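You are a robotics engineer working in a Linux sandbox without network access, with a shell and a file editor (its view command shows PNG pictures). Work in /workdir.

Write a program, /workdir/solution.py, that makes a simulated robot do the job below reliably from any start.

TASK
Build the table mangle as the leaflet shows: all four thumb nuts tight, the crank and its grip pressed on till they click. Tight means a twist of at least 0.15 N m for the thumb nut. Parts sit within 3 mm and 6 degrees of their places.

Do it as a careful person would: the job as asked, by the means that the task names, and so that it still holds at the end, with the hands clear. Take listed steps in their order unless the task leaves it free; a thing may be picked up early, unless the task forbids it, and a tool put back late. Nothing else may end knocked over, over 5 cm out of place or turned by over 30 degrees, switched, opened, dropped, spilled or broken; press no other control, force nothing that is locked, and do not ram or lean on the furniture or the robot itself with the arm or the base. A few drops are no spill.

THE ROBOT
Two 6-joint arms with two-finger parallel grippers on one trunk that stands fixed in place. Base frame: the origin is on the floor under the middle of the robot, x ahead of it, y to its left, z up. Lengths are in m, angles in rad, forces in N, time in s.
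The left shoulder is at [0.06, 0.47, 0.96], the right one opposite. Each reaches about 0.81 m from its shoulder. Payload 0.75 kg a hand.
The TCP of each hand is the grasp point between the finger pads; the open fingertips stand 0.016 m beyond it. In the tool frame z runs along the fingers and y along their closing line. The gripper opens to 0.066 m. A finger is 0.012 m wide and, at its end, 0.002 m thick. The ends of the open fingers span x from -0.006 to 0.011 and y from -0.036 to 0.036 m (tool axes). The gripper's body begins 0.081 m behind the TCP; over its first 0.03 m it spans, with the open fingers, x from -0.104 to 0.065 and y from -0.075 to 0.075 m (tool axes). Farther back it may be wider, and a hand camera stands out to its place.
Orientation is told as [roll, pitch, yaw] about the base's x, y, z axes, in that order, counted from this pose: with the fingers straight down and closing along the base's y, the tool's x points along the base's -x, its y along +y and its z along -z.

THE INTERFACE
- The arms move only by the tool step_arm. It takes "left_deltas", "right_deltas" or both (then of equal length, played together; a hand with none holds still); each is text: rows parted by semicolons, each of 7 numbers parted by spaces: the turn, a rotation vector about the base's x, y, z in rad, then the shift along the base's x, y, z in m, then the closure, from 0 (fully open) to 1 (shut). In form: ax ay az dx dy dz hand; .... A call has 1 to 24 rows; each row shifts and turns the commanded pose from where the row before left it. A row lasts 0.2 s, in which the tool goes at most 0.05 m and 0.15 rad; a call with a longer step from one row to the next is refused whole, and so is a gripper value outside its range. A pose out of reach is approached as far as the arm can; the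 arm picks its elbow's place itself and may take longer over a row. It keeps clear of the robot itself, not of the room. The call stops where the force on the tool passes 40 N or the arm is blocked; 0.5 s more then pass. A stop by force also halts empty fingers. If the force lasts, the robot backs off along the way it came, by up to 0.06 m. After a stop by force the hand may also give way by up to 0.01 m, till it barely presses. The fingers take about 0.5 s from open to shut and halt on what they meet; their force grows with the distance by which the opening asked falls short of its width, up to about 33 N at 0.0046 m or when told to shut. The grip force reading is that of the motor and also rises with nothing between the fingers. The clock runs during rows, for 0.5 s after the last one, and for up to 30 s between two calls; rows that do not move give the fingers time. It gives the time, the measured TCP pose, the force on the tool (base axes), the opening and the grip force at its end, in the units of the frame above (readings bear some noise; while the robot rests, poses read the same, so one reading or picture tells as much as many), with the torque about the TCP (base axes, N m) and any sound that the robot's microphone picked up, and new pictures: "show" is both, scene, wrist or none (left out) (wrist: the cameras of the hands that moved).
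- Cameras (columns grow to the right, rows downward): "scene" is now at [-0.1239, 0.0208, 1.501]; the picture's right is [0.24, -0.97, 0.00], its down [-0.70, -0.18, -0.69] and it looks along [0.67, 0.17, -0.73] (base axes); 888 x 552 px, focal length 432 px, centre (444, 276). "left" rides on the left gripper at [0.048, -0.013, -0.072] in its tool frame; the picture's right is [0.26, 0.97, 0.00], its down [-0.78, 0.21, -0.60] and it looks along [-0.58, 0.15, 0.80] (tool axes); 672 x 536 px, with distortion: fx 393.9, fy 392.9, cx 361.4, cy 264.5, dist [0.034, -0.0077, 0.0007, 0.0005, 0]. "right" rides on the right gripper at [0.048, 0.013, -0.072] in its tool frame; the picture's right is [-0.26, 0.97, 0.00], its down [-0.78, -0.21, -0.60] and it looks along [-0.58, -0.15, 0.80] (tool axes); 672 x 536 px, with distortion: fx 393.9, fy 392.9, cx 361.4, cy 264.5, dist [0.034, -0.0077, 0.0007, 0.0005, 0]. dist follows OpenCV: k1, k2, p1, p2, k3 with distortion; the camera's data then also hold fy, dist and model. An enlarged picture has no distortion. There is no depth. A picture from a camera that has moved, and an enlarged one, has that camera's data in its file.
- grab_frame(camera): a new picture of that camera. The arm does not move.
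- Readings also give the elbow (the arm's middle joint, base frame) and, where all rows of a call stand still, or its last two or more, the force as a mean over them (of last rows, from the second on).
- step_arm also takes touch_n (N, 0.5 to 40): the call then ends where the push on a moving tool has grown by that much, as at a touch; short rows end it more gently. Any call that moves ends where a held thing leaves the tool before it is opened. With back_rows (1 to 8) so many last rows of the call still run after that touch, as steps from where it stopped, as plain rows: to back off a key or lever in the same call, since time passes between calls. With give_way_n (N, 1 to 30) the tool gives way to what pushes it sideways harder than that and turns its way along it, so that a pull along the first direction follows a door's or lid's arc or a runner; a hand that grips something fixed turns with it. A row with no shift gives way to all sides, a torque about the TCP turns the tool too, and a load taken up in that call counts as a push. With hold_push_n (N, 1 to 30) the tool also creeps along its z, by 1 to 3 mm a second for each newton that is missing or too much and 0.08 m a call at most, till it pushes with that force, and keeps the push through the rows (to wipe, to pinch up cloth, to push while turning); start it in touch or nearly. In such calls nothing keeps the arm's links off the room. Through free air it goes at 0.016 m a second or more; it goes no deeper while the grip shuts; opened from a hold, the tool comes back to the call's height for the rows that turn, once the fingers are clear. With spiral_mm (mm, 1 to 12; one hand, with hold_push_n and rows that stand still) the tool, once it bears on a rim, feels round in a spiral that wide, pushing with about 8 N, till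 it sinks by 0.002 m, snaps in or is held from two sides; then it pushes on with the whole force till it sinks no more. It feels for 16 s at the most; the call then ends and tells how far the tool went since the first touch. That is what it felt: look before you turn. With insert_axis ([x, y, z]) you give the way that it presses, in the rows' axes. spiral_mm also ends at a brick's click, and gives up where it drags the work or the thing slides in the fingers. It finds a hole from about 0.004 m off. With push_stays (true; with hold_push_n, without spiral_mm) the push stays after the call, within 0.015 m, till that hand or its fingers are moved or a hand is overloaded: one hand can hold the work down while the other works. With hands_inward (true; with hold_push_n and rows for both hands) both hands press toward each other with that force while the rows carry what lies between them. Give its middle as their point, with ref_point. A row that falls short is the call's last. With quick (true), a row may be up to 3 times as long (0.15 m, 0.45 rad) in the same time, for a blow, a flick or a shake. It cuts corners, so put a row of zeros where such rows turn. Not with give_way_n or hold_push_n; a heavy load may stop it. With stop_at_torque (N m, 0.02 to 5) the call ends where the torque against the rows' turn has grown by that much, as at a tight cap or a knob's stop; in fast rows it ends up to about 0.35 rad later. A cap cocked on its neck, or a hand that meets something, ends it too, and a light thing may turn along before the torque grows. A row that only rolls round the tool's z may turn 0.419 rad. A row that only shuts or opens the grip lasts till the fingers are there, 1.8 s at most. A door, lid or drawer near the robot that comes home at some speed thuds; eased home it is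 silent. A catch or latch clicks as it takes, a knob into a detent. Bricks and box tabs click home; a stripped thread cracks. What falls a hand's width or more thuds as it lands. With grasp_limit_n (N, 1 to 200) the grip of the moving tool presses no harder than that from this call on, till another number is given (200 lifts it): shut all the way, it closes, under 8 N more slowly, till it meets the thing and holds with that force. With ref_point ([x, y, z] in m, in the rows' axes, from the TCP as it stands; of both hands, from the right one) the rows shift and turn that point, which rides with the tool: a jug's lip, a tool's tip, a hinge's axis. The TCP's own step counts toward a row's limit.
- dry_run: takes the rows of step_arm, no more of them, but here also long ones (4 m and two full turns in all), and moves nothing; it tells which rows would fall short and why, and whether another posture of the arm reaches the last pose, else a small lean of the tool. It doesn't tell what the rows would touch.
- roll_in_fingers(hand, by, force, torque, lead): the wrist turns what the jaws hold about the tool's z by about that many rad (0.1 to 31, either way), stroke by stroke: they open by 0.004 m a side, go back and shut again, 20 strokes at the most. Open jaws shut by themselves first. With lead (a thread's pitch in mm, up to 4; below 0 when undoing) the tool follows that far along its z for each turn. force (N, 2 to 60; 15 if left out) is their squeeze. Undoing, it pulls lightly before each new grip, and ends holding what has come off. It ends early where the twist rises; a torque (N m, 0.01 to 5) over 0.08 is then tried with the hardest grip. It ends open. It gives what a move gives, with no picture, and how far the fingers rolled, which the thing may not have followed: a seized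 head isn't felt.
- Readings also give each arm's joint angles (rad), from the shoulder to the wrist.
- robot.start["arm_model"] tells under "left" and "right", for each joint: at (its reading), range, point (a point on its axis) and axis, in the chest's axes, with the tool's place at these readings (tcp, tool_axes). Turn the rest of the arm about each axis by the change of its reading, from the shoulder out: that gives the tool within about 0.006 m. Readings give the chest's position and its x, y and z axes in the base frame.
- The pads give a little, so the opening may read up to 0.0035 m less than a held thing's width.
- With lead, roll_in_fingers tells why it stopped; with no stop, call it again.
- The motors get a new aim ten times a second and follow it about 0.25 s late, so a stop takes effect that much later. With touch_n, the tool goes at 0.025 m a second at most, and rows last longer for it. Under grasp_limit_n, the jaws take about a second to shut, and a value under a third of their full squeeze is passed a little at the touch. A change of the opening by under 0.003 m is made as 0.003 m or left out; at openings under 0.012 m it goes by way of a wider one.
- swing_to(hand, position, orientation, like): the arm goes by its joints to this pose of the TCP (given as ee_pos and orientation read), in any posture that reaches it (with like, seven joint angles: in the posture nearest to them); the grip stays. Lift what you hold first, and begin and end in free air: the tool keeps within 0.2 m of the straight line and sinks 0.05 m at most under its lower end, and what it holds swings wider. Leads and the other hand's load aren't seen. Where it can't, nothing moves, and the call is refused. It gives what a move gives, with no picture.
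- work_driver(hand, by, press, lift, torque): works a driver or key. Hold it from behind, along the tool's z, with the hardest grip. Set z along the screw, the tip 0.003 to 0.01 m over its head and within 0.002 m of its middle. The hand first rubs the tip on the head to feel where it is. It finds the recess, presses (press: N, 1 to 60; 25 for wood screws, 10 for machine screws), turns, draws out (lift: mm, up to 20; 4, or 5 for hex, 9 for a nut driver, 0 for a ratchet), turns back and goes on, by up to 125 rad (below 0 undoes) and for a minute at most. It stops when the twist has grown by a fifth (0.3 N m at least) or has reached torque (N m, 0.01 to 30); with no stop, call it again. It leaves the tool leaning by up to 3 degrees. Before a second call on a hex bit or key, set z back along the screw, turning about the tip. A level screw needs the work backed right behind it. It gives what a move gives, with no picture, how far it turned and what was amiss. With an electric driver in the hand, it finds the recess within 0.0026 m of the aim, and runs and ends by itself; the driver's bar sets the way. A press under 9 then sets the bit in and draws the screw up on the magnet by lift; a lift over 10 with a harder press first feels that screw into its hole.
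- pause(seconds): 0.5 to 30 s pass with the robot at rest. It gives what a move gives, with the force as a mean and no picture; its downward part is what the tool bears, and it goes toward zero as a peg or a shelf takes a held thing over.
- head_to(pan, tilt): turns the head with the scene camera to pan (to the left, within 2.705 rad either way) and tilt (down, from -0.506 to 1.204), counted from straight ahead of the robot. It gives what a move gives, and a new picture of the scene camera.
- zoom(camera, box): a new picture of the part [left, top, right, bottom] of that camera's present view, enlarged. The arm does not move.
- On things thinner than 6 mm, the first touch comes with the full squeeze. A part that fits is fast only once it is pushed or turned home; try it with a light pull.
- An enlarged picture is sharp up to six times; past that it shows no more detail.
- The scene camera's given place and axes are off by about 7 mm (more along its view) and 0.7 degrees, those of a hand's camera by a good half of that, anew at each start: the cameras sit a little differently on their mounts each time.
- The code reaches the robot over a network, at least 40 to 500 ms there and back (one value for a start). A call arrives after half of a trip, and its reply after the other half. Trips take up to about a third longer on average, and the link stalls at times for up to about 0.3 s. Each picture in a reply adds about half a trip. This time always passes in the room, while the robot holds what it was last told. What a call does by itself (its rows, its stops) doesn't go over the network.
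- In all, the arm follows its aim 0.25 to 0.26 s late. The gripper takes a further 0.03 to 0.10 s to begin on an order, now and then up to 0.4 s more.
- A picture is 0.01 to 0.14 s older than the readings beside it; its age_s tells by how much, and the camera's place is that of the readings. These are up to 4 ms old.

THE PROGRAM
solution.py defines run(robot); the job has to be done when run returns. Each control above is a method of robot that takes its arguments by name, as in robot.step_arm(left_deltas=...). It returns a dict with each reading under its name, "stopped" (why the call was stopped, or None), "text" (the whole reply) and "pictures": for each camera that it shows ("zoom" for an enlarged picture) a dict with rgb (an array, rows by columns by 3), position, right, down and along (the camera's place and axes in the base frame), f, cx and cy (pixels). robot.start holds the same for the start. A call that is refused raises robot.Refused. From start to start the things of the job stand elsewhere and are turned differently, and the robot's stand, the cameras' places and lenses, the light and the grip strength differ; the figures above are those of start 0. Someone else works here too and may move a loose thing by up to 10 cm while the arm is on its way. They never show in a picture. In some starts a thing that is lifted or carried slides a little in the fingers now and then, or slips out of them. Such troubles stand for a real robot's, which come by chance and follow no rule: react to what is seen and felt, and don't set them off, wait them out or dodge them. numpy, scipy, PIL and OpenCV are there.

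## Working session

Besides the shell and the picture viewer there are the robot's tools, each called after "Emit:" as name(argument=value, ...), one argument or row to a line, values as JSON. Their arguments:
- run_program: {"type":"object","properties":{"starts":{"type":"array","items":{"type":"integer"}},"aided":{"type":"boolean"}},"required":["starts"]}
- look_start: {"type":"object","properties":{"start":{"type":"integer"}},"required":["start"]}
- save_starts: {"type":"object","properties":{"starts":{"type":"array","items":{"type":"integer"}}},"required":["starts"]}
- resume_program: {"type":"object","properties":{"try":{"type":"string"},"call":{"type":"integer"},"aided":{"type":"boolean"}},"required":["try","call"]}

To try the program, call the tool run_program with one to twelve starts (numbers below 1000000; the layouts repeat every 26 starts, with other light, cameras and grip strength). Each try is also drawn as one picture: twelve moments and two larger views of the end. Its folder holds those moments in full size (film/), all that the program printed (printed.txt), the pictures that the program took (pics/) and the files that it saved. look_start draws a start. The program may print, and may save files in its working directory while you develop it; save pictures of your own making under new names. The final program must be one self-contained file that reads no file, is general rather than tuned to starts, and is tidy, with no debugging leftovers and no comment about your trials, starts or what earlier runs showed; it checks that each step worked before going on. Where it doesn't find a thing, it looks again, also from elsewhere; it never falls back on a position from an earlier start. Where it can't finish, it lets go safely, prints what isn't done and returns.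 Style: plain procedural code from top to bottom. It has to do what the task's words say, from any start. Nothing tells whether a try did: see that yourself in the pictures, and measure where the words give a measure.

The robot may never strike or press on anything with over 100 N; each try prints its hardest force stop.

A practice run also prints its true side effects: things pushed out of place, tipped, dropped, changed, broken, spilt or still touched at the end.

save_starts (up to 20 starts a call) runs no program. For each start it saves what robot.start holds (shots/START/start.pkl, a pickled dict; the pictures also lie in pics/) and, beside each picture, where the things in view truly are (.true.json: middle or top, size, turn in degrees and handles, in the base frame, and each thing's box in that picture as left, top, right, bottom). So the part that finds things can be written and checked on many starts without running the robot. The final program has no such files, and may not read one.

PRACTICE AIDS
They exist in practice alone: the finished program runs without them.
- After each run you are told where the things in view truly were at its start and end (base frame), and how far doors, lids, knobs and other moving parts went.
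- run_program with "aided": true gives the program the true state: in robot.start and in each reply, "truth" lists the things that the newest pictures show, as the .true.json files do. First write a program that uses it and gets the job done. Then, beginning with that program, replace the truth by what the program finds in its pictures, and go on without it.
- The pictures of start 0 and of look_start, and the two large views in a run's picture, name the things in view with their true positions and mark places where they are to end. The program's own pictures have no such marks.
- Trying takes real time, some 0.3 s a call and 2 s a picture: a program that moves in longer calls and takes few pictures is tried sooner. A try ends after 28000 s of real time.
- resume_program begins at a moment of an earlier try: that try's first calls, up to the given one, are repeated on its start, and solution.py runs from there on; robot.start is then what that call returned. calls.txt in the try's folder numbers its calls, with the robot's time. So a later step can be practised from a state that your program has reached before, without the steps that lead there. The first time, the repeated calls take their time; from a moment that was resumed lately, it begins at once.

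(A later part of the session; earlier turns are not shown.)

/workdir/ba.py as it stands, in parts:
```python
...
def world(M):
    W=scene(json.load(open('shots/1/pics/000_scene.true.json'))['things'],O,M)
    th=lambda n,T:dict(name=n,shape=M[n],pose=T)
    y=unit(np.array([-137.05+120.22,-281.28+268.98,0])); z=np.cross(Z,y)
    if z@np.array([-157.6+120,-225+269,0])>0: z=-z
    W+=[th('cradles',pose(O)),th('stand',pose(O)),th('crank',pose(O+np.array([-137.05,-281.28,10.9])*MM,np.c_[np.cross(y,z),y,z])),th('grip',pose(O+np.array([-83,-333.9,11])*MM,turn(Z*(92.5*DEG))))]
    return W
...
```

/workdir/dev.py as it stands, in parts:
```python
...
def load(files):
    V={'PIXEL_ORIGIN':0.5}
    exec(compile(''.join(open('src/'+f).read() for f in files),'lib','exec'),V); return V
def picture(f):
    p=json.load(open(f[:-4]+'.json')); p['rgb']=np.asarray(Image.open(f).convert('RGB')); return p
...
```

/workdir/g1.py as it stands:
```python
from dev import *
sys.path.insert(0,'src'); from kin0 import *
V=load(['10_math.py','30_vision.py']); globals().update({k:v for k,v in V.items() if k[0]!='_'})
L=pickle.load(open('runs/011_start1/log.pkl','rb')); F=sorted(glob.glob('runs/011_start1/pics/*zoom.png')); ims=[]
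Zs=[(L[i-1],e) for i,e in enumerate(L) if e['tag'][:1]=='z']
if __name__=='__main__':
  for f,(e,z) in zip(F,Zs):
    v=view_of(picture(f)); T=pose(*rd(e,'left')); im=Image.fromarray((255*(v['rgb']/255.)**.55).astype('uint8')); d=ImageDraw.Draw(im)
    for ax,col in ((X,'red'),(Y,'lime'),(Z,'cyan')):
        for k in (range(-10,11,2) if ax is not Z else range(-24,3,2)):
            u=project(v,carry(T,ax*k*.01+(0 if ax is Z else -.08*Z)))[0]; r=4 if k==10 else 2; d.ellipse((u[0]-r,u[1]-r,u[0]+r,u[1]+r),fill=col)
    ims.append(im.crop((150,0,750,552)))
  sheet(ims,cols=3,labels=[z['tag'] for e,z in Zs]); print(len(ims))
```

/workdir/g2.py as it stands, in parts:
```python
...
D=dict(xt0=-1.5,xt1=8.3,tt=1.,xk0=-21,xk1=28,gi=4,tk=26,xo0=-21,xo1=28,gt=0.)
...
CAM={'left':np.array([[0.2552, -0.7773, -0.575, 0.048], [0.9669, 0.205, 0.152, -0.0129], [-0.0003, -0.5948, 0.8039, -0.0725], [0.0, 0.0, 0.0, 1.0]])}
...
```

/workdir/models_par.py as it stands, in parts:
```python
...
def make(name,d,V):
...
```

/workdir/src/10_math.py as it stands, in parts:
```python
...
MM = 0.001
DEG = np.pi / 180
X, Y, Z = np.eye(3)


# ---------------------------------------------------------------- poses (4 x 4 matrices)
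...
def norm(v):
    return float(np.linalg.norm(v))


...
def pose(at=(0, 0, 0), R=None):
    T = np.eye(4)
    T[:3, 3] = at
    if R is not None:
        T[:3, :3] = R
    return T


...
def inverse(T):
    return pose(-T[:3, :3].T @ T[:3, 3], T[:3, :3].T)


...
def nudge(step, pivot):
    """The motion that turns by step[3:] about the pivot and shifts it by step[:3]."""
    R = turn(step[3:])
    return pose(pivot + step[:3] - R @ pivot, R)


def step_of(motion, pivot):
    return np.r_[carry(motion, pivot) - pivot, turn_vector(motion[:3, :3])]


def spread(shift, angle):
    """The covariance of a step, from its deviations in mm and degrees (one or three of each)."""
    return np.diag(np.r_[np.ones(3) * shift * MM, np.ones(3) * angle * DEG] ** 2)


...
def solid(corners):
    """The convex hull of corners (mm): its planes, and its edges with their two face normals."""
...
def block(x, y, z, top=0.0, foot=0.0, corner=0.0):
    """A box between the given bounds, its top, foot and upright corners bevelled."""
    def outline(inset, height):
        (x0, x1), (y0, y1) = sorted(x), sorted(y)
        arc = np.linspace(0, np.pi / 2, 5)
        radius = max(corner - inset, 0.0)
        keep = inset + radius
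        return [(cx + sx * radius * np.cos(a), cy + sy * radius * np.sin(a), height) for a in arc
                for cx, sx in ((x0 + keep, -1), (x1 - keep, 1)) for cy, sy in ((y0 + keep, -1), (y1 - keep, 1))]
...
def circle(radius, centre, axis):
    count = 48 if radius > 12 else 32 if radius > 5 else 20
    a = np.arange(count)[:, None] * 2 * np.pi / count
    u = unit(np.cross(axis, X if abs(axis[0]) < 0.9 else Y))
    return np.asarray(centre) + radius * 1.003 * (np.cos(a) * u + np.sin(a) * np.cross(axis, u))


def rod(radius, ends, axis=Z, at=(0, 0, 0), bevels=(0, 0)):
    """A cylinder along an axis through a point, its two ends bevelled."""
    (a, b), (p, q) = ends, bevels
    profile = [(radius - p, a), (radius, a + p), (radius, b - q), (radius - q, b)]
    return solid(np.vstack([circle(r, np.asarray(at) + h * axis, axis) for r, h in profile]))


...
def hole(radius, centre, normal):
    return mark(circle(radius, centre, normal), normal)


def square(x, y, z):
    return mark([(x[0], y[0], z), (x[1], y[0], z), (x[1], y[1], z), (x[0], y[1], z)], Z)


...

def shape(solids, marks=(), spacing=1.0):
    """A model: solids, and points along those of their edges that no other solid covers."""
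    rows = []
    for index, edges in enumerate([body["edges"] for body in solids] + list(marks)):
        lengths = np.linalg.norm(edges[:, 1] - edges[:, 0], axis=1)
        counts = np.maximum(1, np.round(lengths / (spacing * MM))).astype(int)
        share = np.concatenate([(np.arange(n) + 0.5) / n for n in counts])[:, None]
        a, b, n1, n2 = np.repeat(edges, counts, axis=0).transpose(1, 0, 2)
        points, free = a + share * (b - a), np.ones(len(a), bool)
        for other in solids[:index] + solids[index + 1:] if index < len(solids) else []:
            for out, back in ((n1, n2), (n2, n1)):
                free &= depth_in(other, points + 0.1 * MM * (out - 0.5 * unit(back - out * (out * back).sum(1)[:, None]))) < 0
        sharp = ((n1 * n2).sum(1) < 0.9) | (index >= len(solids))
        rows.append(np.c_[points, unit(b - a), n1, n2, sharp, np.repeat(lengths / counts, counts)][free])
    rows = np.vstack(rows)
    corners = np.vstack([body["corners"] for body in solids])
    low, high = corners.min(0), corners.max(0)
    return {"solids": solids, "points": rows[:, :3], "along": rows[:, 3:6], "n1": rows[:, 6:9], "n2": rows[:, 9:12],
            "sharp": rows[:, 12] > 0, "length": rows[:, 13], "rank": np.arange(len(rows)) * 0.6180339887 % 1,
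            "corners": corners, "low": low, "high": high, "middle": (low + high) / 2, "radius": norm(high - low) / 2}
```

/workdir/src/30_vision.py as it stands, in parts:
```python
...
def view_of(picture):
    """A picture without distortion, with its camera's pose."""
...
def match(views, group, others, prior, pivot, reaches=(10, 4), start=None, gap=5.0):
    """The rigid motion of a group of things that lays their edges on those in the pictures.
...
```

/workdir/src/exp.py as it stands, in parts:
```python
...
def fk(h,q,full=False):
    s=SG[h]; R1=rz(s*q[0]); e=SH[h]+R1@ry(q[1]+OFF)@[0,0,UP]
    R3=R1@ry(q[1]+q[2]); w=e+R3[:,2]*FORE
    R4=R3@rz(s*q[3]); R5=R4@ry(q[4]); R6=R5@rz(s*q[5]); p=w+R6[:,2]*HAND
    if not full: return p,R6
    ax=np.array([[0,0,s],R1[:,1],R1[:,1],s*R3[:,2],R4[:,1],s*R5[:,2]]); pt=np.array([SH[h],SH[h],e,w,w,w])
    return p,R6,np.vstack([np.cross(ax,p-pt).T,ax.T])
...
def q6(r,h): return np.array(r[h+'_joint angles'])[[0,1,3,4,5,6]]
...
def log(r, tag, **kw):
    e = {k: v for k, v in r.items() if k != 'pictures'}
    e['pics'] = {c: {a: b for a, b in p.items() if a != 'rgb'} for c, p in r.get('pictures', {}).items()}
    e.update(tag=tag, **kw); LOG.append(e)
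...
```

View /workdir/pics/m.png

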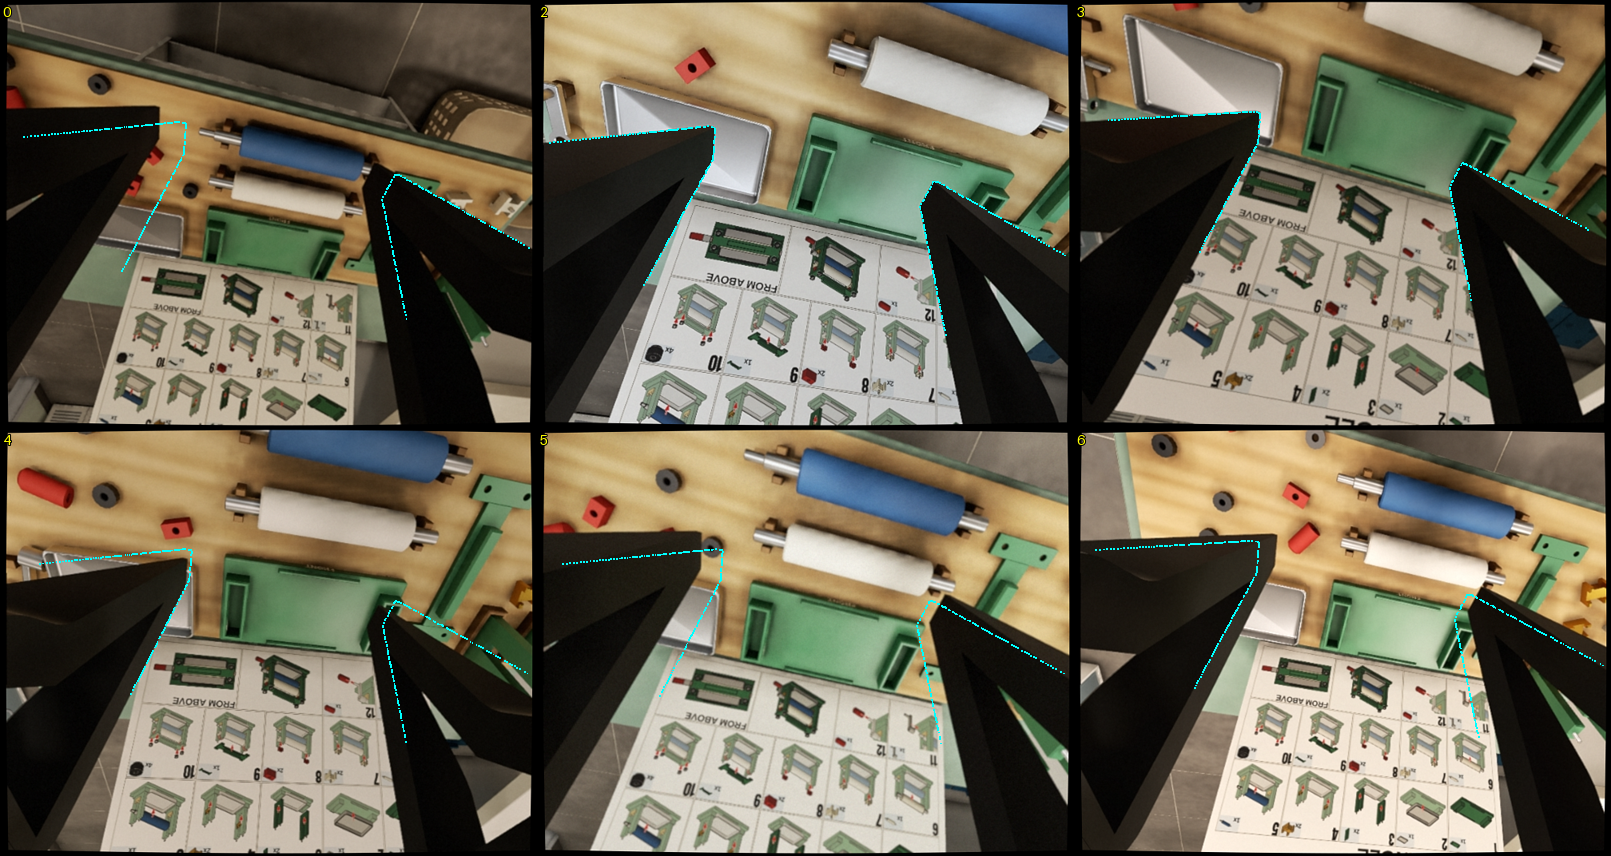

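```bash
cd /workdir; cat > src/20_models.py <<'E'


# ---------------------------------------------------------------- the bench, the parts and the hands (mm)
# Parts are drawn as they stand in the finished mangle: x to the back, y to the left, z up.

BOTH = (-1, 1)


def span(half, middle=0.0):
    return middle - half, middle + half


def frame_leg(side):
    return solid([(side * x, s * y, z) for s in BOTH for x, y, z in (
        (8.6, 8, 36), (36, 8, 36), (8.6, 8, 141.2), (36, 8, 141.2), (9.8, 6.8, 143), (34.8, 6.8, 143))])


def roller(stub):
    return shape([rod(20, span(80), Y, bevels=(2, 2)), rod(8, (80, 113), Y), rod(8, (-113, -80), Y)]
                 + [rod(4, (-133, -113), Y, bevels=(0.5, 0))] * stub, spacing=1.5)


def pan():
    """The pan: four walls, a floor, and the edges of its rounded outline."""
    walls = [block(span(0.7, s * 48.3), span(77), (0, 19.6)) for s in BOTH] + [block(span(48), span(0.7, s * 77.3), (0, 19.6)) for s in BOTH]
    hull = shape([block(span(49), span(78), (0, 19.6), foot=1.3, corner=5)], spacing=1.5)
    return dict(shape(walls + [block(span(48), span(77), (0, 1.5))], spacing=2), **{key: hull[key] for key in EDGE_KEYS})


def finger(side):
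    """A finger, its pad in the plane y = 0. Only the outline near its tip is matched in pictures."""
    wedge = solid([(x, side * y, 16) for x in (-1.55, 8.35) for y in (0.14, 1.86)]
                  + [(x, side * y, -36) for x in (-19.8, 18.75) for y in (5.1, 24.7)])
    root = solid([(x, side * y, z) for z, xs, ys in ((-36, (-20, 20), (5, 26)), (-42, (-27, 27), (5, 31)), (-52, (-28, 28), (5, 33)),
                                                     (-70, (-24, 24), (5, 33))) for x in xs for y in ys])
    model = shape([wedge, root], spacing=0.8)
    keep = model["points"][:, 2] > -22 * MM
    return dict(model, **{key: model[key][keep] for key in EDGE_KEYS if key != "sharp"}, sharp=np.zeros(keep.sum(), bool))


SHAPES = {
    "board": shape([block((-230.4, 69.8), span(369.8), (-10, 0))], spacing=3),
    "holders": shape(
        [block(span(43, 5.2), span(15, y), (0, 14.1)) for y in (255, 330)]
        + [block(span(3.3, x + s * 12.4), span(4.9, y), (0, 26.3), top=0.6) for x in (-121.2, -191.2) for y in (-100, 100) for s in BOTH]
        + [block(span(9.1, x), span(4.9, y), (0, 16)) for x in (-121.2, -191.2) for y in (-100, 100)]
        + [rod(4.6, (0, 9.4), at=(35.3, -347, 0)), block((-18.4, -8.8), span(7.8, -347), (0, 13.5))],
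        [square(span(37, 5.2), span(9, y), 14.11) for y in (255, 330)], spacing=1.5),
    "base": shape(
        [block(span(59.8), span(112.3), (3.5, 16.2), top=1.5, corner=1.6)]
        + [block(span(41.6), span(13.5, s * 95), (16.2, 36), top=1.3) for s in BOTH]
        + [block(span(2, s * 53.3), span(49.7), (16.2, 21.2), top=1) for s in BOTH],
        [square(span(37.6), span(9.5, s * 95), 36.01) for s in BOTH], spacing=1.5),
    "drip pan": pan(),
    "frame": shape([block(span(36), span(8), (0, 36))] + [frame_leg(s) for s in BOTH]
                   + [rod(3, (143, 158), at=(s * 24, 0, 0), bevels=(0, 0.9)) for s in BOTH], spacing=1.0),
    "lower bearing": shape(
        [block(span(8.05), span(13.6), (0, 15.9))]
        + [block((s * 8.05, s * 16), (t * 8.6, t * 13.6), (0, 15.9)) for s in BOTH for t in BOTH]
        + [block((s * 8.6, s * 16), (t * 8.6, t * 13.6), (15.9, 22.7), top=1.2) for s in BOTH for t in BOTH], spacing=0.7),
    "upper bearing": shape(
        [block(span(8.05), span(13.6), (6.8, 22.8)), rod(3, (22.8, 31.8), bevels=(0, 0.9))]
        + [block((s * 8.05, s * 16), (t * 8.6, t * 13.6), (6.8, 22.8)) for s in BOTH for t in BOTH]
        + [block((s * 8.6, s * 16), (t * 8.6, t * 13.6), (0, 6.8), foot=1.2) for s in BOTH for t in BOTH], spacing=0.7),
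    "drive roller": roller(1),
    "top roller": roller(0),
    "buffer": shape([block(span(7.9), span(13.9), (0, 17.6))], [hole(3.85, (0, 0, 17.6), Z), hole(3.85, (0, 0, 0), -Z)], spacing=0.7),
    "top bar": shape(
        [block(span(35.9), (s * 83.1, s * 106.9), (0, 7.8)) for s in BOTH]
        + [block(span(14.7), span(83.1), (0, 7.7)), block(span(6), span(59.9), (7.7, 26))],
        [hole(3.95, (s * 24, t * 95, 7.8), Z) for s in BOTH for t in BOTH], spacing=1.2),
    "thumb nut": shape([rod(8.05, (0, 3.8)), rod(10.8, (3.8, 14.9))], [hole(3.95, (0, 0, 14.9), Z), hole(3.95, (0, 0, 0), -Z)], spacing=0.7),
    "crank": shape([rod(11, (-22, 0), Y), block(span(6.6), (-21.7, -14.4), (-58, -6), foot=0.7, corner=0.7),
                    rod(3.9, (-46, -21.7), Y, (0, 0, -51.7), (0.6, 0))],
                   [hole(5.3, (0, 0, 0), Y), hole(5.3, (0, -22, 0), -Y)], spacing=0.7),
    "grip": shape([solid(np.vstack([circle(r, y * Y, Y) for r, y in ((11, 0), (11, -37), (8, -40))]))], [hole(5.1, (0, 0, 0), Y)], spacing=0.7),
    "table": shape([block((-236, 330), span(388), (-40, -10))], spacing=8),
    "leaflet": shape([solid([(x + back, y, z) for x, z in ((84, -10), (176, 288)) for y in (-232, 204) for back in (0, 40)])], spacing=8),
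    "palm": shape([block((-36, 40), span(76), (-94, -66)), block((42, 66), span(12), (-91, -68)), block((-28, 28), span(28), (-140, -94)),
                   solid([(x, y, z) for y in span(29) for x, z in ((-28, -108), (-28, -125), (-66, -128), (-106, -107), (-93, -83), (-55, -100))])],
                  spacing=4),
    "wrist": shape([block(span(38), span(36), (-222, -135))], spacing=6),
    "forearm": shape([block(span(30), span(38), (-110, 15)), block(span(27), span(30), (-300, -110))], spacing=8),
    "upper arm": shape([block((-65, 35), span(45), (0, 340))], spacing=12),
    "left finger": finger(1),
    "right finger": finger(-1),
}
E
python3 - <<'E'
s=open('/workdir/src/10_math.py').read()
s=s.replace('X, Y, Z = np.eye(3)\n','X, Y, Z = np.eye(3)\nEDGE_KEYS = ("points", "along", "n1", "n2", "sharp", "length", "rank")\n')
s=s.replace('''"corners": corners, "low": low,''','''"corners": corners, "wire": wire(solids, 2 * spacing), "low": low,''')
s=s.replace('''def shape(solids,''','''def wire(solids, spacing):
    """Points along all edges of the solids, for finding collisions."""
    points = np.vstack([np.linspace(a, b, int(norm(b - a) / (spacing * MM)) + 2) for body in solids for a, b in body["edges"][:, :2]])
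    return points[np.unique(np.round(points / (spacing * MM)), axis=0, return_index=True)[1]]


def shape(solids,''')
open('/workdir/src/10_math.py','w').write(s)
E
cat > an5.py <<'E'
from ba import *
sys.path.insert(0,'src'); import kin0
Dn,P,C=pickle.load(open('ba.pkl','rb')); D.update(Dn); C1=pickle.load(open('cal1.pkl','rb'))
M={n:make(n,D,V) for n in names}; W=world(M)
for t,p in zip(W,P): t['pose']=p
L=pickle.load(open('runs/006_start1/log.pkl','rb')); obs=[]
from g2 import CAM
for f in sorted(C1):
    v=view_of(picture(f))
    c=[(norm(np.array(p['position'])-v['told'][:3,3]),i) for i,e in enumerate(L) for p in e['pics'].values() if abs(p['f']-v['f'])<1]
    i=min(c)[1]
    while 'cmd_q' not in L[i] and i>0: i-=1
    if v['told'][2,3]>1.45 or 'cmd_q' not in L[i] or int(f.split('/')[-1][:3])>126: continue
    h=L[i]['hand']; v['pose']=C.get(f,C1[f])[0]
    if v['f']<500: v['valid'][cv2.dilate((cv2.blur(v['rgb'],(5,5)).max(2)<32).astype('uint8'),np.ones((9,9)))>0]=0
    eye=v['pose'][:3,3]; r=match([v],W,[],spread(15,3),eye,(8,4,4))
    if r['score']<.5: continue
    j=i-1
    while j>0 and L[j].get('hand')!=h: j-=1
    q=kin0.q6(L[i],h); T=inverse(r['motion'])@v['pose']
    obs.append((h,q,T,r['cov'],np.sign(q-kin0.q6(L[j],h)),f,v['told']))
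pickle.dump(obs,open('obs6.pkl','wb')); print(len(obs))
E
python3 an5.py; cat > an6.py <<'E'
from g2 import *
obs=pickle.load(open('obs6.pkl','rb'))
mount={'left':np.r_[-0.5,4.46,-1.46,-0.31,0.18,-0.41],'right':np.r_[-2.,-1.07,-0.25,0.02,-0.23,0.24]}
for h in ('left','right'):
    Mt=nudge(mount[h]*np.r_[[MM]*3,[DEG]*3],CAM[h][:3,3])@CAM[h]
    for o in obs:
        if o[0]!=h: continue
        q=o[1]; p,R,J=fk(h,q,True); Tt=o[2]@inverse(Mt); e=step_of(Tt@inverse(pose(p,R)),p); d=np.linalg.solve(J,e)*1000
        A=np.eye(6); A[:3,3:]=-np.cross(np.eye(3),p-o[2][:3,3]); Ji=np.linalg.inv(J)@A
        print(h[0],o[5][-13:-8],'q',q.round(1),'tcp',(e[:3]*1000).round(),'d',d.round().astype(int),'dir',o[4].astype(int))
E
python3 an6.py | awk 'NR%2==0' | tr -s ' '
```

```text
52
l /005_ q [ 0.4 -0.8 2.5 0. 1.4 0.4] tcp [0. 0. 0.] d [ 31 -29 10 -20 -14 -5] dir [-1 -1 1 1 -1 -1]
l /012_ q [ 0.8 -0.4 2.3 -0.2 1.1 2. ] tcp [-1. -4. 1.] d [ 31 -10 9 -24 -21 -5] dir [ 1 1 -1 1 -1 1]
l /016_ q [-0.1 -0.2 2. -0. 1.7 -0.4] tcp [-1. 3. -2.] d [ 2 -19 19 -20 -30 -36] dir [-1 1 -1 1 1 -1]
l /023_ q [ 0.6 -0.2 2.2 -0.1 1. 1.8] tcp [-0. -3. 1.] d [ 25 -13 12 -26 -23 -10] dir [ 1 -1 1 -1 -1 1]
l /026_ q [ 0.3 -0.1 1.8 0. 1.5 0.3] tcp [ 1. -0. 1.] d [ 14 -19 18 -22 -31 -25] dir [-1 1 -1 1 1 -1]
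l /033_ q [ 0.2 0.1 1.7 -0. 1.6 -0.1] tcp [ 0. 0. -1.] d [ 12 -17 20 -20 -33 -29] dir [-1 -1 1 1 -1 1]
l /037_ q [ 0.4 0.5 1.2 -0. 1.5 2. ] tcp [ 0. -3. -1.] d [ 14 -15 27 -23 -39 -22] dir [ 1 1 -1 -1 -1 1]
l /041_ q [ 1.1 -0.5 2.4 -0. 1.2 1.1] tcp [-2. -4. 0.] d [ 38 -16 10 -19 -28 -4] dir [ 1 -1 1 1 -1 -1]
l /048_ q [-0. -0.2 2.2 -0. 1.2 -2.1] tcp [0. 1. 0.] d [ 9 -18 16 -20 -26 -31] dir [-1 1 1 1 -1 -1]
l /051_ q [ 0.6 -0.1 2. 0. 1.2 0.6] tcp [-0. -3. 0.] d [ 21 -17 17 -22 -33 -16] dir [ 1 1 -1 1 -1 1]
l /056_ q [-0. 0.3 1.5 0. 1.3 -1.9] tcp [-1. 0. -1.] d [ 8 -19 31 -19 -39 -33] dir [-1 -1 1 -1 -1 -1]
l /060_ q [0.8 0.1 1.8 0. 1.3 0.8] tcp [-2. -4. 0.] d [ 23 -14 18 -22 -34 -12] dir [ 1 -1 1 1 -1 1]
l /065_ q [ 0.2 0.2 1.6 0. 1.4 -1.6] tcp [-0. -1. 2.] d [ 14 -22 23 -25 -33 -23] dir [-1 -1 1 1 -1 -1]
l /069_ q [ 1.2 -0.2 2.1 -0. 1.2 1.2] tcp [-2. -6. 1.] d [ 29 -5 3 -20 -29 -8] dir [ 1 -1 1 -1 -1 1]
l /073_ q [ 0.8 -0.2 2. -0.2 1.6 -0.7] tcp [-1. -4. 0.] d [ 22 -17 13 -13 -28 -17] dir [-1 1 -1 -1 1 -1]
l /075_ q [ 1.4 0.4 1.3 -0. 1.4 1.4] tcp [-5. -6. 1.] d [ 21 -6 4 -18 -31 -16] dir [ 1 1 -1 1 -1 1]
r 085_r q [ 1.2 0.2 1.7 -0. 1.3 1.2] tcp [ 5. -8. 2.] d [ -8 -7 2 -25 29 -29] dir [ 1 1 -1 -1 -1 1]
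r /089_ q [1. 0.4 1.2 0.1 1.9 0.3] tcp [ 5. -7. 4.] d [-10 8 -18 -23 39 -31] dir [-1 1 -1 1 1 -1]
r /096_ q [ 1.1 0.7 0.9 -0. 1.6 2.2] tcp [ 4. -6. 1.] d [ -3 22 -42 -23 57 -22] dir [ 1 1 -1 -1 1 1]
r 102_r q [ 1. 0.1 1.8 -0. 1.2 1. ] tcp [ 4. -9. 0.] d [-11 -4 5 -22 21 -36] dir [ 1 -1 1 -1 -1 1]
r /106_ q [0.7 0.4 1.3 0. 1.9 0.1] tcp [ 3. -9. 3.] d [-13 -3 0 -19 22 -37] dir [-1 1 -1 1 1 -1]
r /112_ q [ 0.9 0.6 1.1 -0. 1.5 2. ] tcp [ 4. -3. 0.] d [ 0 37 -64 -27 71 -14] dir [ 1 1 -1 -1 1 1]
r /114_ q [ 1.4 0.1 1.8 -0. 1.2 1.4] tcp [ 7. -7. 2.] d [-11 -3 -3 -22 36 -33] dir [ 1 -1 1 1 -1 -1]
r /119_ q [ 0.7 -0.1 2.1 0. 1.2 -1.4] tcp [ 2. -5. 0.] d [ -7 15 -17 -20 34 -29] dir [-1 -1 1 -1 -1 -1]
r /121_ q [ 1. 0.4 1.4 -0. 1.3 1. ] tcp [ 4. -5. 2.] d [ -3 14 -27 -23 45 -23] dir [ 1 1 -1 -1 1 1]
r /126_ q [ 0.8 0.4 1.4 0. 1.3 -0.2] tcp [-3. 7. -2.] d [ 46 43 -62 -72 63 56] dir [ 1 1 -1 -1 1 1]
```

```bash
cd /workdir; ls; wc -l src/*; cat src/10_math.py
```

```text
an1.py
an2.py
an3.py
an4.py
an5.py
an6.py
ba.pkl
ba.py
cal1.pkl
cal1.py
dev.py
g1.py
g2.py
g3.py
lay.py
lay2.py
models_par.py
mont.py
obs6.pkl
ov1.py
ov2.py
pics
runs
shots
solution.py
src
start0
t1.py
t2.py
t3.py
tri.py
  179 src/10_math.py
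   87 src/20_models.py
  187 src/30_vision.py
   93 src/exp.py
   35 src/explib.py
   33 src/kin0.py
  614 total
"""Builds the table mangle from the parts on the bench.

Every part has a solid model. Pictures are matched against the models' edges, which tells where
the parts lie, where the hands truly are and how a part sits in the fingers.
"""
import os

os.environ.setdefault("OPENBLAS_NUM_THREADS", "1")

import cv2
import numpy as np
from scipy.spatial import ConvexHull

cv2.setNumThreads(1)
MM = 0.001
DEG = np.pi / 180
X, Y, Z = np.eye(3)
EDGE_KEYS = ("points", "along", "n1", "n2", "sharp", "length", "rank")


# ---------------------------------------------------------------- poses (4 x 4 matrices)

def unit(v):
    v = np.asarray(v, float)
    return v / np.maximum(np.linalg.norm(v, axis=-1, keepdims=True), 1e-12)


def norm(v):
    return float(np.linalg.norm(v))


def turn(vector):
    """The rotation matrix of a rotation vector."""
    return cv2.Rodrigues(np.asarray(vector, float))[0]


def turn_vector(R):
    axis = np.array([R[2, 1] - R[1, 2], R[0, 2] - R[2, 0], R[1, 0] - R[0, 1]]) / 2
    sine, cosine = norm(axis), (np.trace(R) - 1) / 2
    if sine < 1e-4 and cosine < 0:
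        return cv2.Rodrigues(np.ascontiguousarray(R))[0].ravel()
    return axis * (np.arctan2(sine, cosine) / sine if sine > 1e-9 else 1.0)


def turn_between(a, b):
    """The shortest rotation that takes direction a to direction b."""
    axis = np.cross(a, b)
    if norm(axis) < 1e-9:
        axis = np.cross(a, X if abs(a[0]) < 0.9 else Y)
    return turn(unit(axis) * angle_between(a, b))


def angle_between(a, b):
    return float(np.arccos(np.clip(unit(a) @ unit(b), -1, 1)))


def pose(at=(0, 0, 0), R=None):
    T = np.eye(4)
    T[:3, 3] = at
    if R is not None:
        T[:3, :3] = R
    return T


def spot(x, y, z, R=None):
    """A pose given in millimetres."""
    return pose(np.array([x, y, z]) * MM, R)


def inverse(T):
    return pose(-T[:3, :3].T @ T[:3, 3], T[:3, :3].T)


def carry(T, points):
    return np.asarray(points) @ T[:3, :3].T + T[:3, 3]


def nudge(step, pivot):
    """The motion that turns by step[3:] about the pivot and shifts it by step[:3]."""
    R = turn(step[3:])
    return pose(pivot + step[:3] - R @ pivot, R)


def step_of(motion, pivot):
    return np.r_[carry(motion, pivot) - pivot, turn_vector(motion[:3, :3])]


def spread(shift, angle):
    """The covariance of a step, from its deviations in mm and degrees (one or three of each)."""
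    return np.diag(np.r_[np.ones(3) * shift * MM, np.ones(3) * angle * DEG] ** 2)


# ---------------------------------------------------------------- solid models

def solid(corners):
    """The convex hull of corners (mm): its planes, and its edges with their two face normals."""
    corners = np.unique(np.round(np.asarray(corners, float), 6), axis=0) * MM
    hull = ConvexHull(corners)
    edges = []
    for face, (triangle, neighbours) in enumerate(zip(hull.simplices, hull.neighbors)):
        for k, other in enumerate(neighbours):
            n1, n2 = hull.equations[face, :3], hull.equations[other, :3]
            if other > face and n1 @ n2 < 0.9999:
                edges.append([corners[triangle[k - 1]], corners[triangle[k - 2]], n1, n2])
    distinct = np.unique(np.round(hull.equations, 4) + 0.0, axis=0, return_index=True)[1]
    return {"planes": hull.equations[distinct], "corners": corners[hull.vertices], "edges": np.array(edges)}


def block(x, y, z, top=0.0, foot=0.0, corner=0.0):
    """A box between the given bounds, its top, foot and upright corners bevelled."""
    def outline(inset, height):
        (x0, x1), (y0, y1) = sorted(x), sorted(y)
        arc = np.linspace(0, np.pi / 2, 5)
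        radius = max(corner - inset, 0.0)
        keep = inset + radius
        return [(cx + sx * radius * np.cos(a), cy + sy * radius * np.sin(a), height) for a in arc
                for cx, sx in ((x0 + keep, -1), (x1 - keep, 1)) for cy, sy in ((y0 + keep, -1), (y1 - keep, 1))]
    return solid(outline(foot, z[0]) + outline(0, z[0] + foot) + outline(0, z[1] - top) + outline(top, z[1]))


def circle(radius, centre, axis):
    count = 48 if radius > 12 else 32 if radius > 5 else 20
    a = np.arange(count)[:, None] * 2 * np.pi / count
    u = unit(np.cross(axis, X if abs(axis[0]) < 0.9 else Y))
    return np.asarray(centre) + radius * 1.003 * (np.cos(a) * u + np.sin(a) * np.cross(axis, u))


def rod(radius, ends, axis=Z, at=(0, 0, 0), bevels=(0, 0)):
    """A cylinder along an axis through a point, its two ends bevelled."""
    (a, b), (p, q) = ends, bevels
    profile = [(radius - p, a), (radius, a + p), (radius, b - q), (radius - q, b)]
    return solid(np.vstack([circle(r, np.asarray(at) + h * axis, axis) for r, h in profile]))


def mark(outline, normal):
    """The edges of a closed outline (mm) on a face, such as the rim of a hole."""
    outline = np.asarray(outline, float) * MM
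    return np.array([[a, b, normal, normal] for a, b in zip(outline, np.roll(outline, 1, 0))])


def hole(radius, centre, normal):
    return mark(circle(radius, centre, normal), normal)


def square(x, y, z):
    return mark([(x[0], y[0], z), (x[1], y[0], z), (x[1], y[1], z), (x[0], y[1], z)], Z)


def depth_in(body, points):
    """How deep points lie in a solid (below zero: outside)."""
    return -(points @ body["planes"][:, :3].T + body["planes"][:, 3]).max(axis=1)


def wire(solids, spacing):
    """Points along all edges of the solids, for finding collisions."""
    points = np.vstack([np.linspace(a, b, int(norm(b - a) / (spacing * MM)) + 2) for body in solids for a, b in body["edges"][:, :2]])
    return points[np.unique(np.round(points / (spacing * MM)), axis=0, return_index=True)[1]]


def shape(solids, marks=(), spacing=1.0):
    """A model: solids, and points along those of their edges that no other solid covers."""
    rows = []
    for index, edges in enumerate([body["edges"] for body in solids] + list(marks)):
        lengths = np.linalg.norm(edges[:, 1] - edges[:, 0], axis=1)
        counts = np.maximum(1, np.round(lengths / (spacing * MM))).astype(int)
        share = np.concatenate([(np.arange(n) + 0.5) / n for n in counts])[:, None]
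        a, b, n1, n2 = np.repeat(edges, counts, axis=0).transpose(1, 0, 2)
        points, free = a + share * (b - a), np.ones(len(a), bool)
        for other in solids[:index] + solids[index + 1:] if index < len(solids) else []:
            for out, back in ((n1, n2), (n2, n1)):
                free &= depth_in(other, points + 0.1 * MM * (out - 0.5 * unit(back - out * (out * back).sum(1)[:, None]))) < 0
        sharp = ((n1 * n2).sum(1) < 0.9) | (index >= len(solids))
        rows.append(np.c_[points, unit(b - a), n1, n2, sharp, np.repeat(lengths / counts, counts)][free])
    rows = np.vstack(rows)
    corners = np.vstack([body["corners"] for body in solids])
    low, high = corners.min(0), corners.max(0)
    return {"solids": solids, "points": rows[:, :3], "along": rows[:, 3:6], "n1": rows[:, 6:9], "n2": rows[:, 9:12],
            "sharp": rows[:, 12] > 0, "length": rows[:, 13], "rank": np.arange(len(rows)) * 0.6180339887 % 1,
            "corners": corners, "wire": wire(solids, 2 * spacing), "low": low, "high": high, "middle": (low + high) / 2, "radius": norm(high - low) / 2}
```

```bash
cd /workdir; cat src/20_models.py
```

```text
# ---------------------------------------------------------------- the bench, the parts and the hands (mm)
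# Parts are drawn as they stand in the finished mangle: x to the back, y to the left, z up.

BOTH = (-1, 1)


def span(half, middle=0.0):
    return middle - half, middle + half


def frame_leg(side):
    return solid([(side * x, s * y, z) for s in BOTH for x, y, z in (
        (8.6, 8, 36), (36, 8, 36), (8.6, 8, 141.2), (36, 8, 141.2), (9.8, 6.8, 143), (34.8, 6.8, 143))])


def roller(stub):
    return shape([rod(20, span(80), Y, bevels=(2, 2)), rod(8, (80, 113), Y), rod(8, (-113, -80), Y)]
                 + [rod(4, (-133, -113), Y, bevels=(0.5, 0))] * stub, spacing=1.5)


def pan():
    """The pan: four walls, a floor, and the edges of its rounded outline."""
    walls = [block(span(0.7, s * 48.3), span(77), (0, 19.6)) for s in BOTH] + [block(span(48), span(0.7, s * 77.3), (0, 19.6)) for s in BOTH]
    hull = shape([block(span(49), span(78), (0, 19.6), foot=1.3, corner=5)], spacing=1.5)
    return dict(shape(walls + [block(span(48), span(77), (0, 1.5))], spacing=2), **{key: hull[key] for key in EDGE_KEYS})


def finger(side):
    """A finger, its pad in the plane y = 0. Only the outline near its tip is matched in pictures."""
    wedge = solid([(x, side * y, 16) for x in (-1.55, 8.35) for y in (0.14, 1.86)]
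                  + [(x, side * y, -36) for x in (-19.8, 18.75) for y in (5.1, 24.7)])
    root = solid([(x, side * y, z) for z, xs, ys in ((-36, (-20, 20), (5, 26)), (-42, (-27, 27), (5, 31)), (-52, (-28, 28), (5, 33)),
                                                     (-70, (-24, 24), (5, 33))) for x in xs for y in ys])
    model = shape([wedge, root], spacing=0.8)
    keep = model["points"][:, 2] > -22 * MM
    return dict(model, **{key: model[key][keep] for key in EDGE_KEYS if key != "sharp"}, sharp=np.zeros(keep.sum(), bool))


SHAPES = {
    "board": shape([block((-230.4, 69.8), span(369.8), (-10, 0))], spacing=3),
    "holders": shape(
        [block(span(43, 5.2), span(15, y), (0, 14.1)) for y in (255, 330)]
        + [block(span(3.3, x + s * 12.4), span(4.9, y), (0, 26.3), top=0.6) for x in (-121.2, -191.2) for y in (-100, 100) for s in BOTH]
        + [block(span(9.1, x), span(4.9, y), (0, 16)) for x in (-121.2, -191.2) for y in (-100, 100)]
        + [rod(4.6, (0, 9.4), at=(35.3, -347, 0)), block((-18.4, -8.8), span(7.8, -347), (0, 13.5))],
        [square(span(37, 5.2), span(9, y), 14.11) for y in (255, 330)], spacing=1.5),
    "base": shape(
        [block(span(59.8), span(112.3), (3.5, 16.2), top=1.5, corner=1.6)]
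        + [block(span(41.6), span(13.5, s * 95), (16.2, 36), top=1.3) for s in BOTH]
        + [block(span(2, s * 53.3), span(49.7), (16.2, 21.2), top=1) for s in BOTH],
        [square(span(37.6), span(9.5, s * 95), 36.01) for s in BOTH], spacing=1.5),
    "drip pan": pan(),
    "frame": shape([block(span(36), span(8), (0, 36))] + [frame_leg(s) for s in BOTH]
                   + [rod(3, (143, 158), at=(s * 24, 0, 0), bevels=(0, 0.9)) for s in BOTH], spacing=1.0),
    "lower bearing": shape(
        [block(span(8.05), span(13.6), (0, 15.9))]
        + [block((s * 8.05, s * 16), (t * 8.6, t * 13.6), (0, 15.9)) for s in BOTH for t in BOTH]
        + [block((s * 8.6, s * 16), (t * 8.6, t * 13.6), (15.9, 22.7), top=1.2) for s in BOTH for t in BOTH], spacing=0.7),
    "upper bearing": shape(
        [block(span(8.05), span(13.6), (6.8, 22.8)), rod(3, (22.8, 31.8), bevels=(0, 0.9))]
        + [block((s * 8.05, s * 16), (t * 8.6, t * 13.6), (6.8, 22.8)) for s in BOTH for t in BOTH]
        + [block((s * 8.6, s * 16), (t * 8.6, t * 13.6), (0, 6.8), foot=1.2) for s in BOTH for t in BOTH], spacing=0.7),
    "drive roller": roller(1),
    "top roller": roller(0),
    "buffer": shape([block(span(7.9), span(13.9), (0, 17.6))], [hole(3.85, (0, 0, 17.6), Z), hole(3.85, (0, 0, 0), -Z)], spacing=0.7),
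    "top bar": shape(
        [block(span(35.9), (s * 83.1, s * 106.9), (0, 7.8)) for s in BOTH]
        + [block(span(14.7), span(83.1), (0, 7.7)), block(span(6), span(59.9), (7.7, 26))],
        [hole(3.95, (s * 24, t * 95, 7.8), Z) for s in BOTH for t in BOTH], spacing=1.2),
    "thumb nut": shape([rod(8.05, (0, 3.8)), rod(10.8, (3.8, 14.9))], [hole(3.95, (0, 0, 14.9), Z), hole(3.95, (0, 0, 0), -Z)], spacing=0.7),
    "crank": shape([rod(11, (-22, 0), Y), block(span(6.6), (-21.7, -14.4), (-58, -6), foot=0.7, corner=0.7),
                    rod(3.9, (-46, -21.7), Y, (0, 0, -51.7), (0.6, 0))],
                   [hole(5.3, (0, 0, 0), Y), hole(5.3, (0, -22, 0), -Y)], spacing=0.7),
    "grip": shape([solid(np.vstack([circle(r, y * Y, Y) for r, y in ((11, 0), (11, -37), (8, -40))]))], [hole(5.1, (0, 0, 0), Y)], spacing=0.7),
    "table": shape([block((-236, 330), span(388), (-40, -10))], spacing=8),
    "leaflet": shape([solid([(x + back, y, z) for x, z in ((84, -10), (176, 288)) for y in (-232, 204) for back in (0, 40)])], spacing=8),
    "palm": shape([block((-36, 40), span(76), (-94, -66)), block((42, 66), span(12), (-91, -68)), block((-28, 28), span(28), (-140, -94)),
                   solid([(x, y, z) for y in span(29) for x, z in ((-28, -108), (-28, -125), (-66, -128), (-106, -107), (-93, -83), (-55, -100))])],
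                  spacing=4),
    "wrist": shape([block(span(38), span(36), (-222, -135))], spacing=6),
    "forearm": shape([block(span(30), span(38), (-110, 15)), block(span(27), span(30), (-300, -110))], spacing=8),
    "upper arm": shape([block((-65, 35), span(45), (0, 340))], spacing=12),
    "left finger": finger(1),
    "right finger": finger(-1),
}
```

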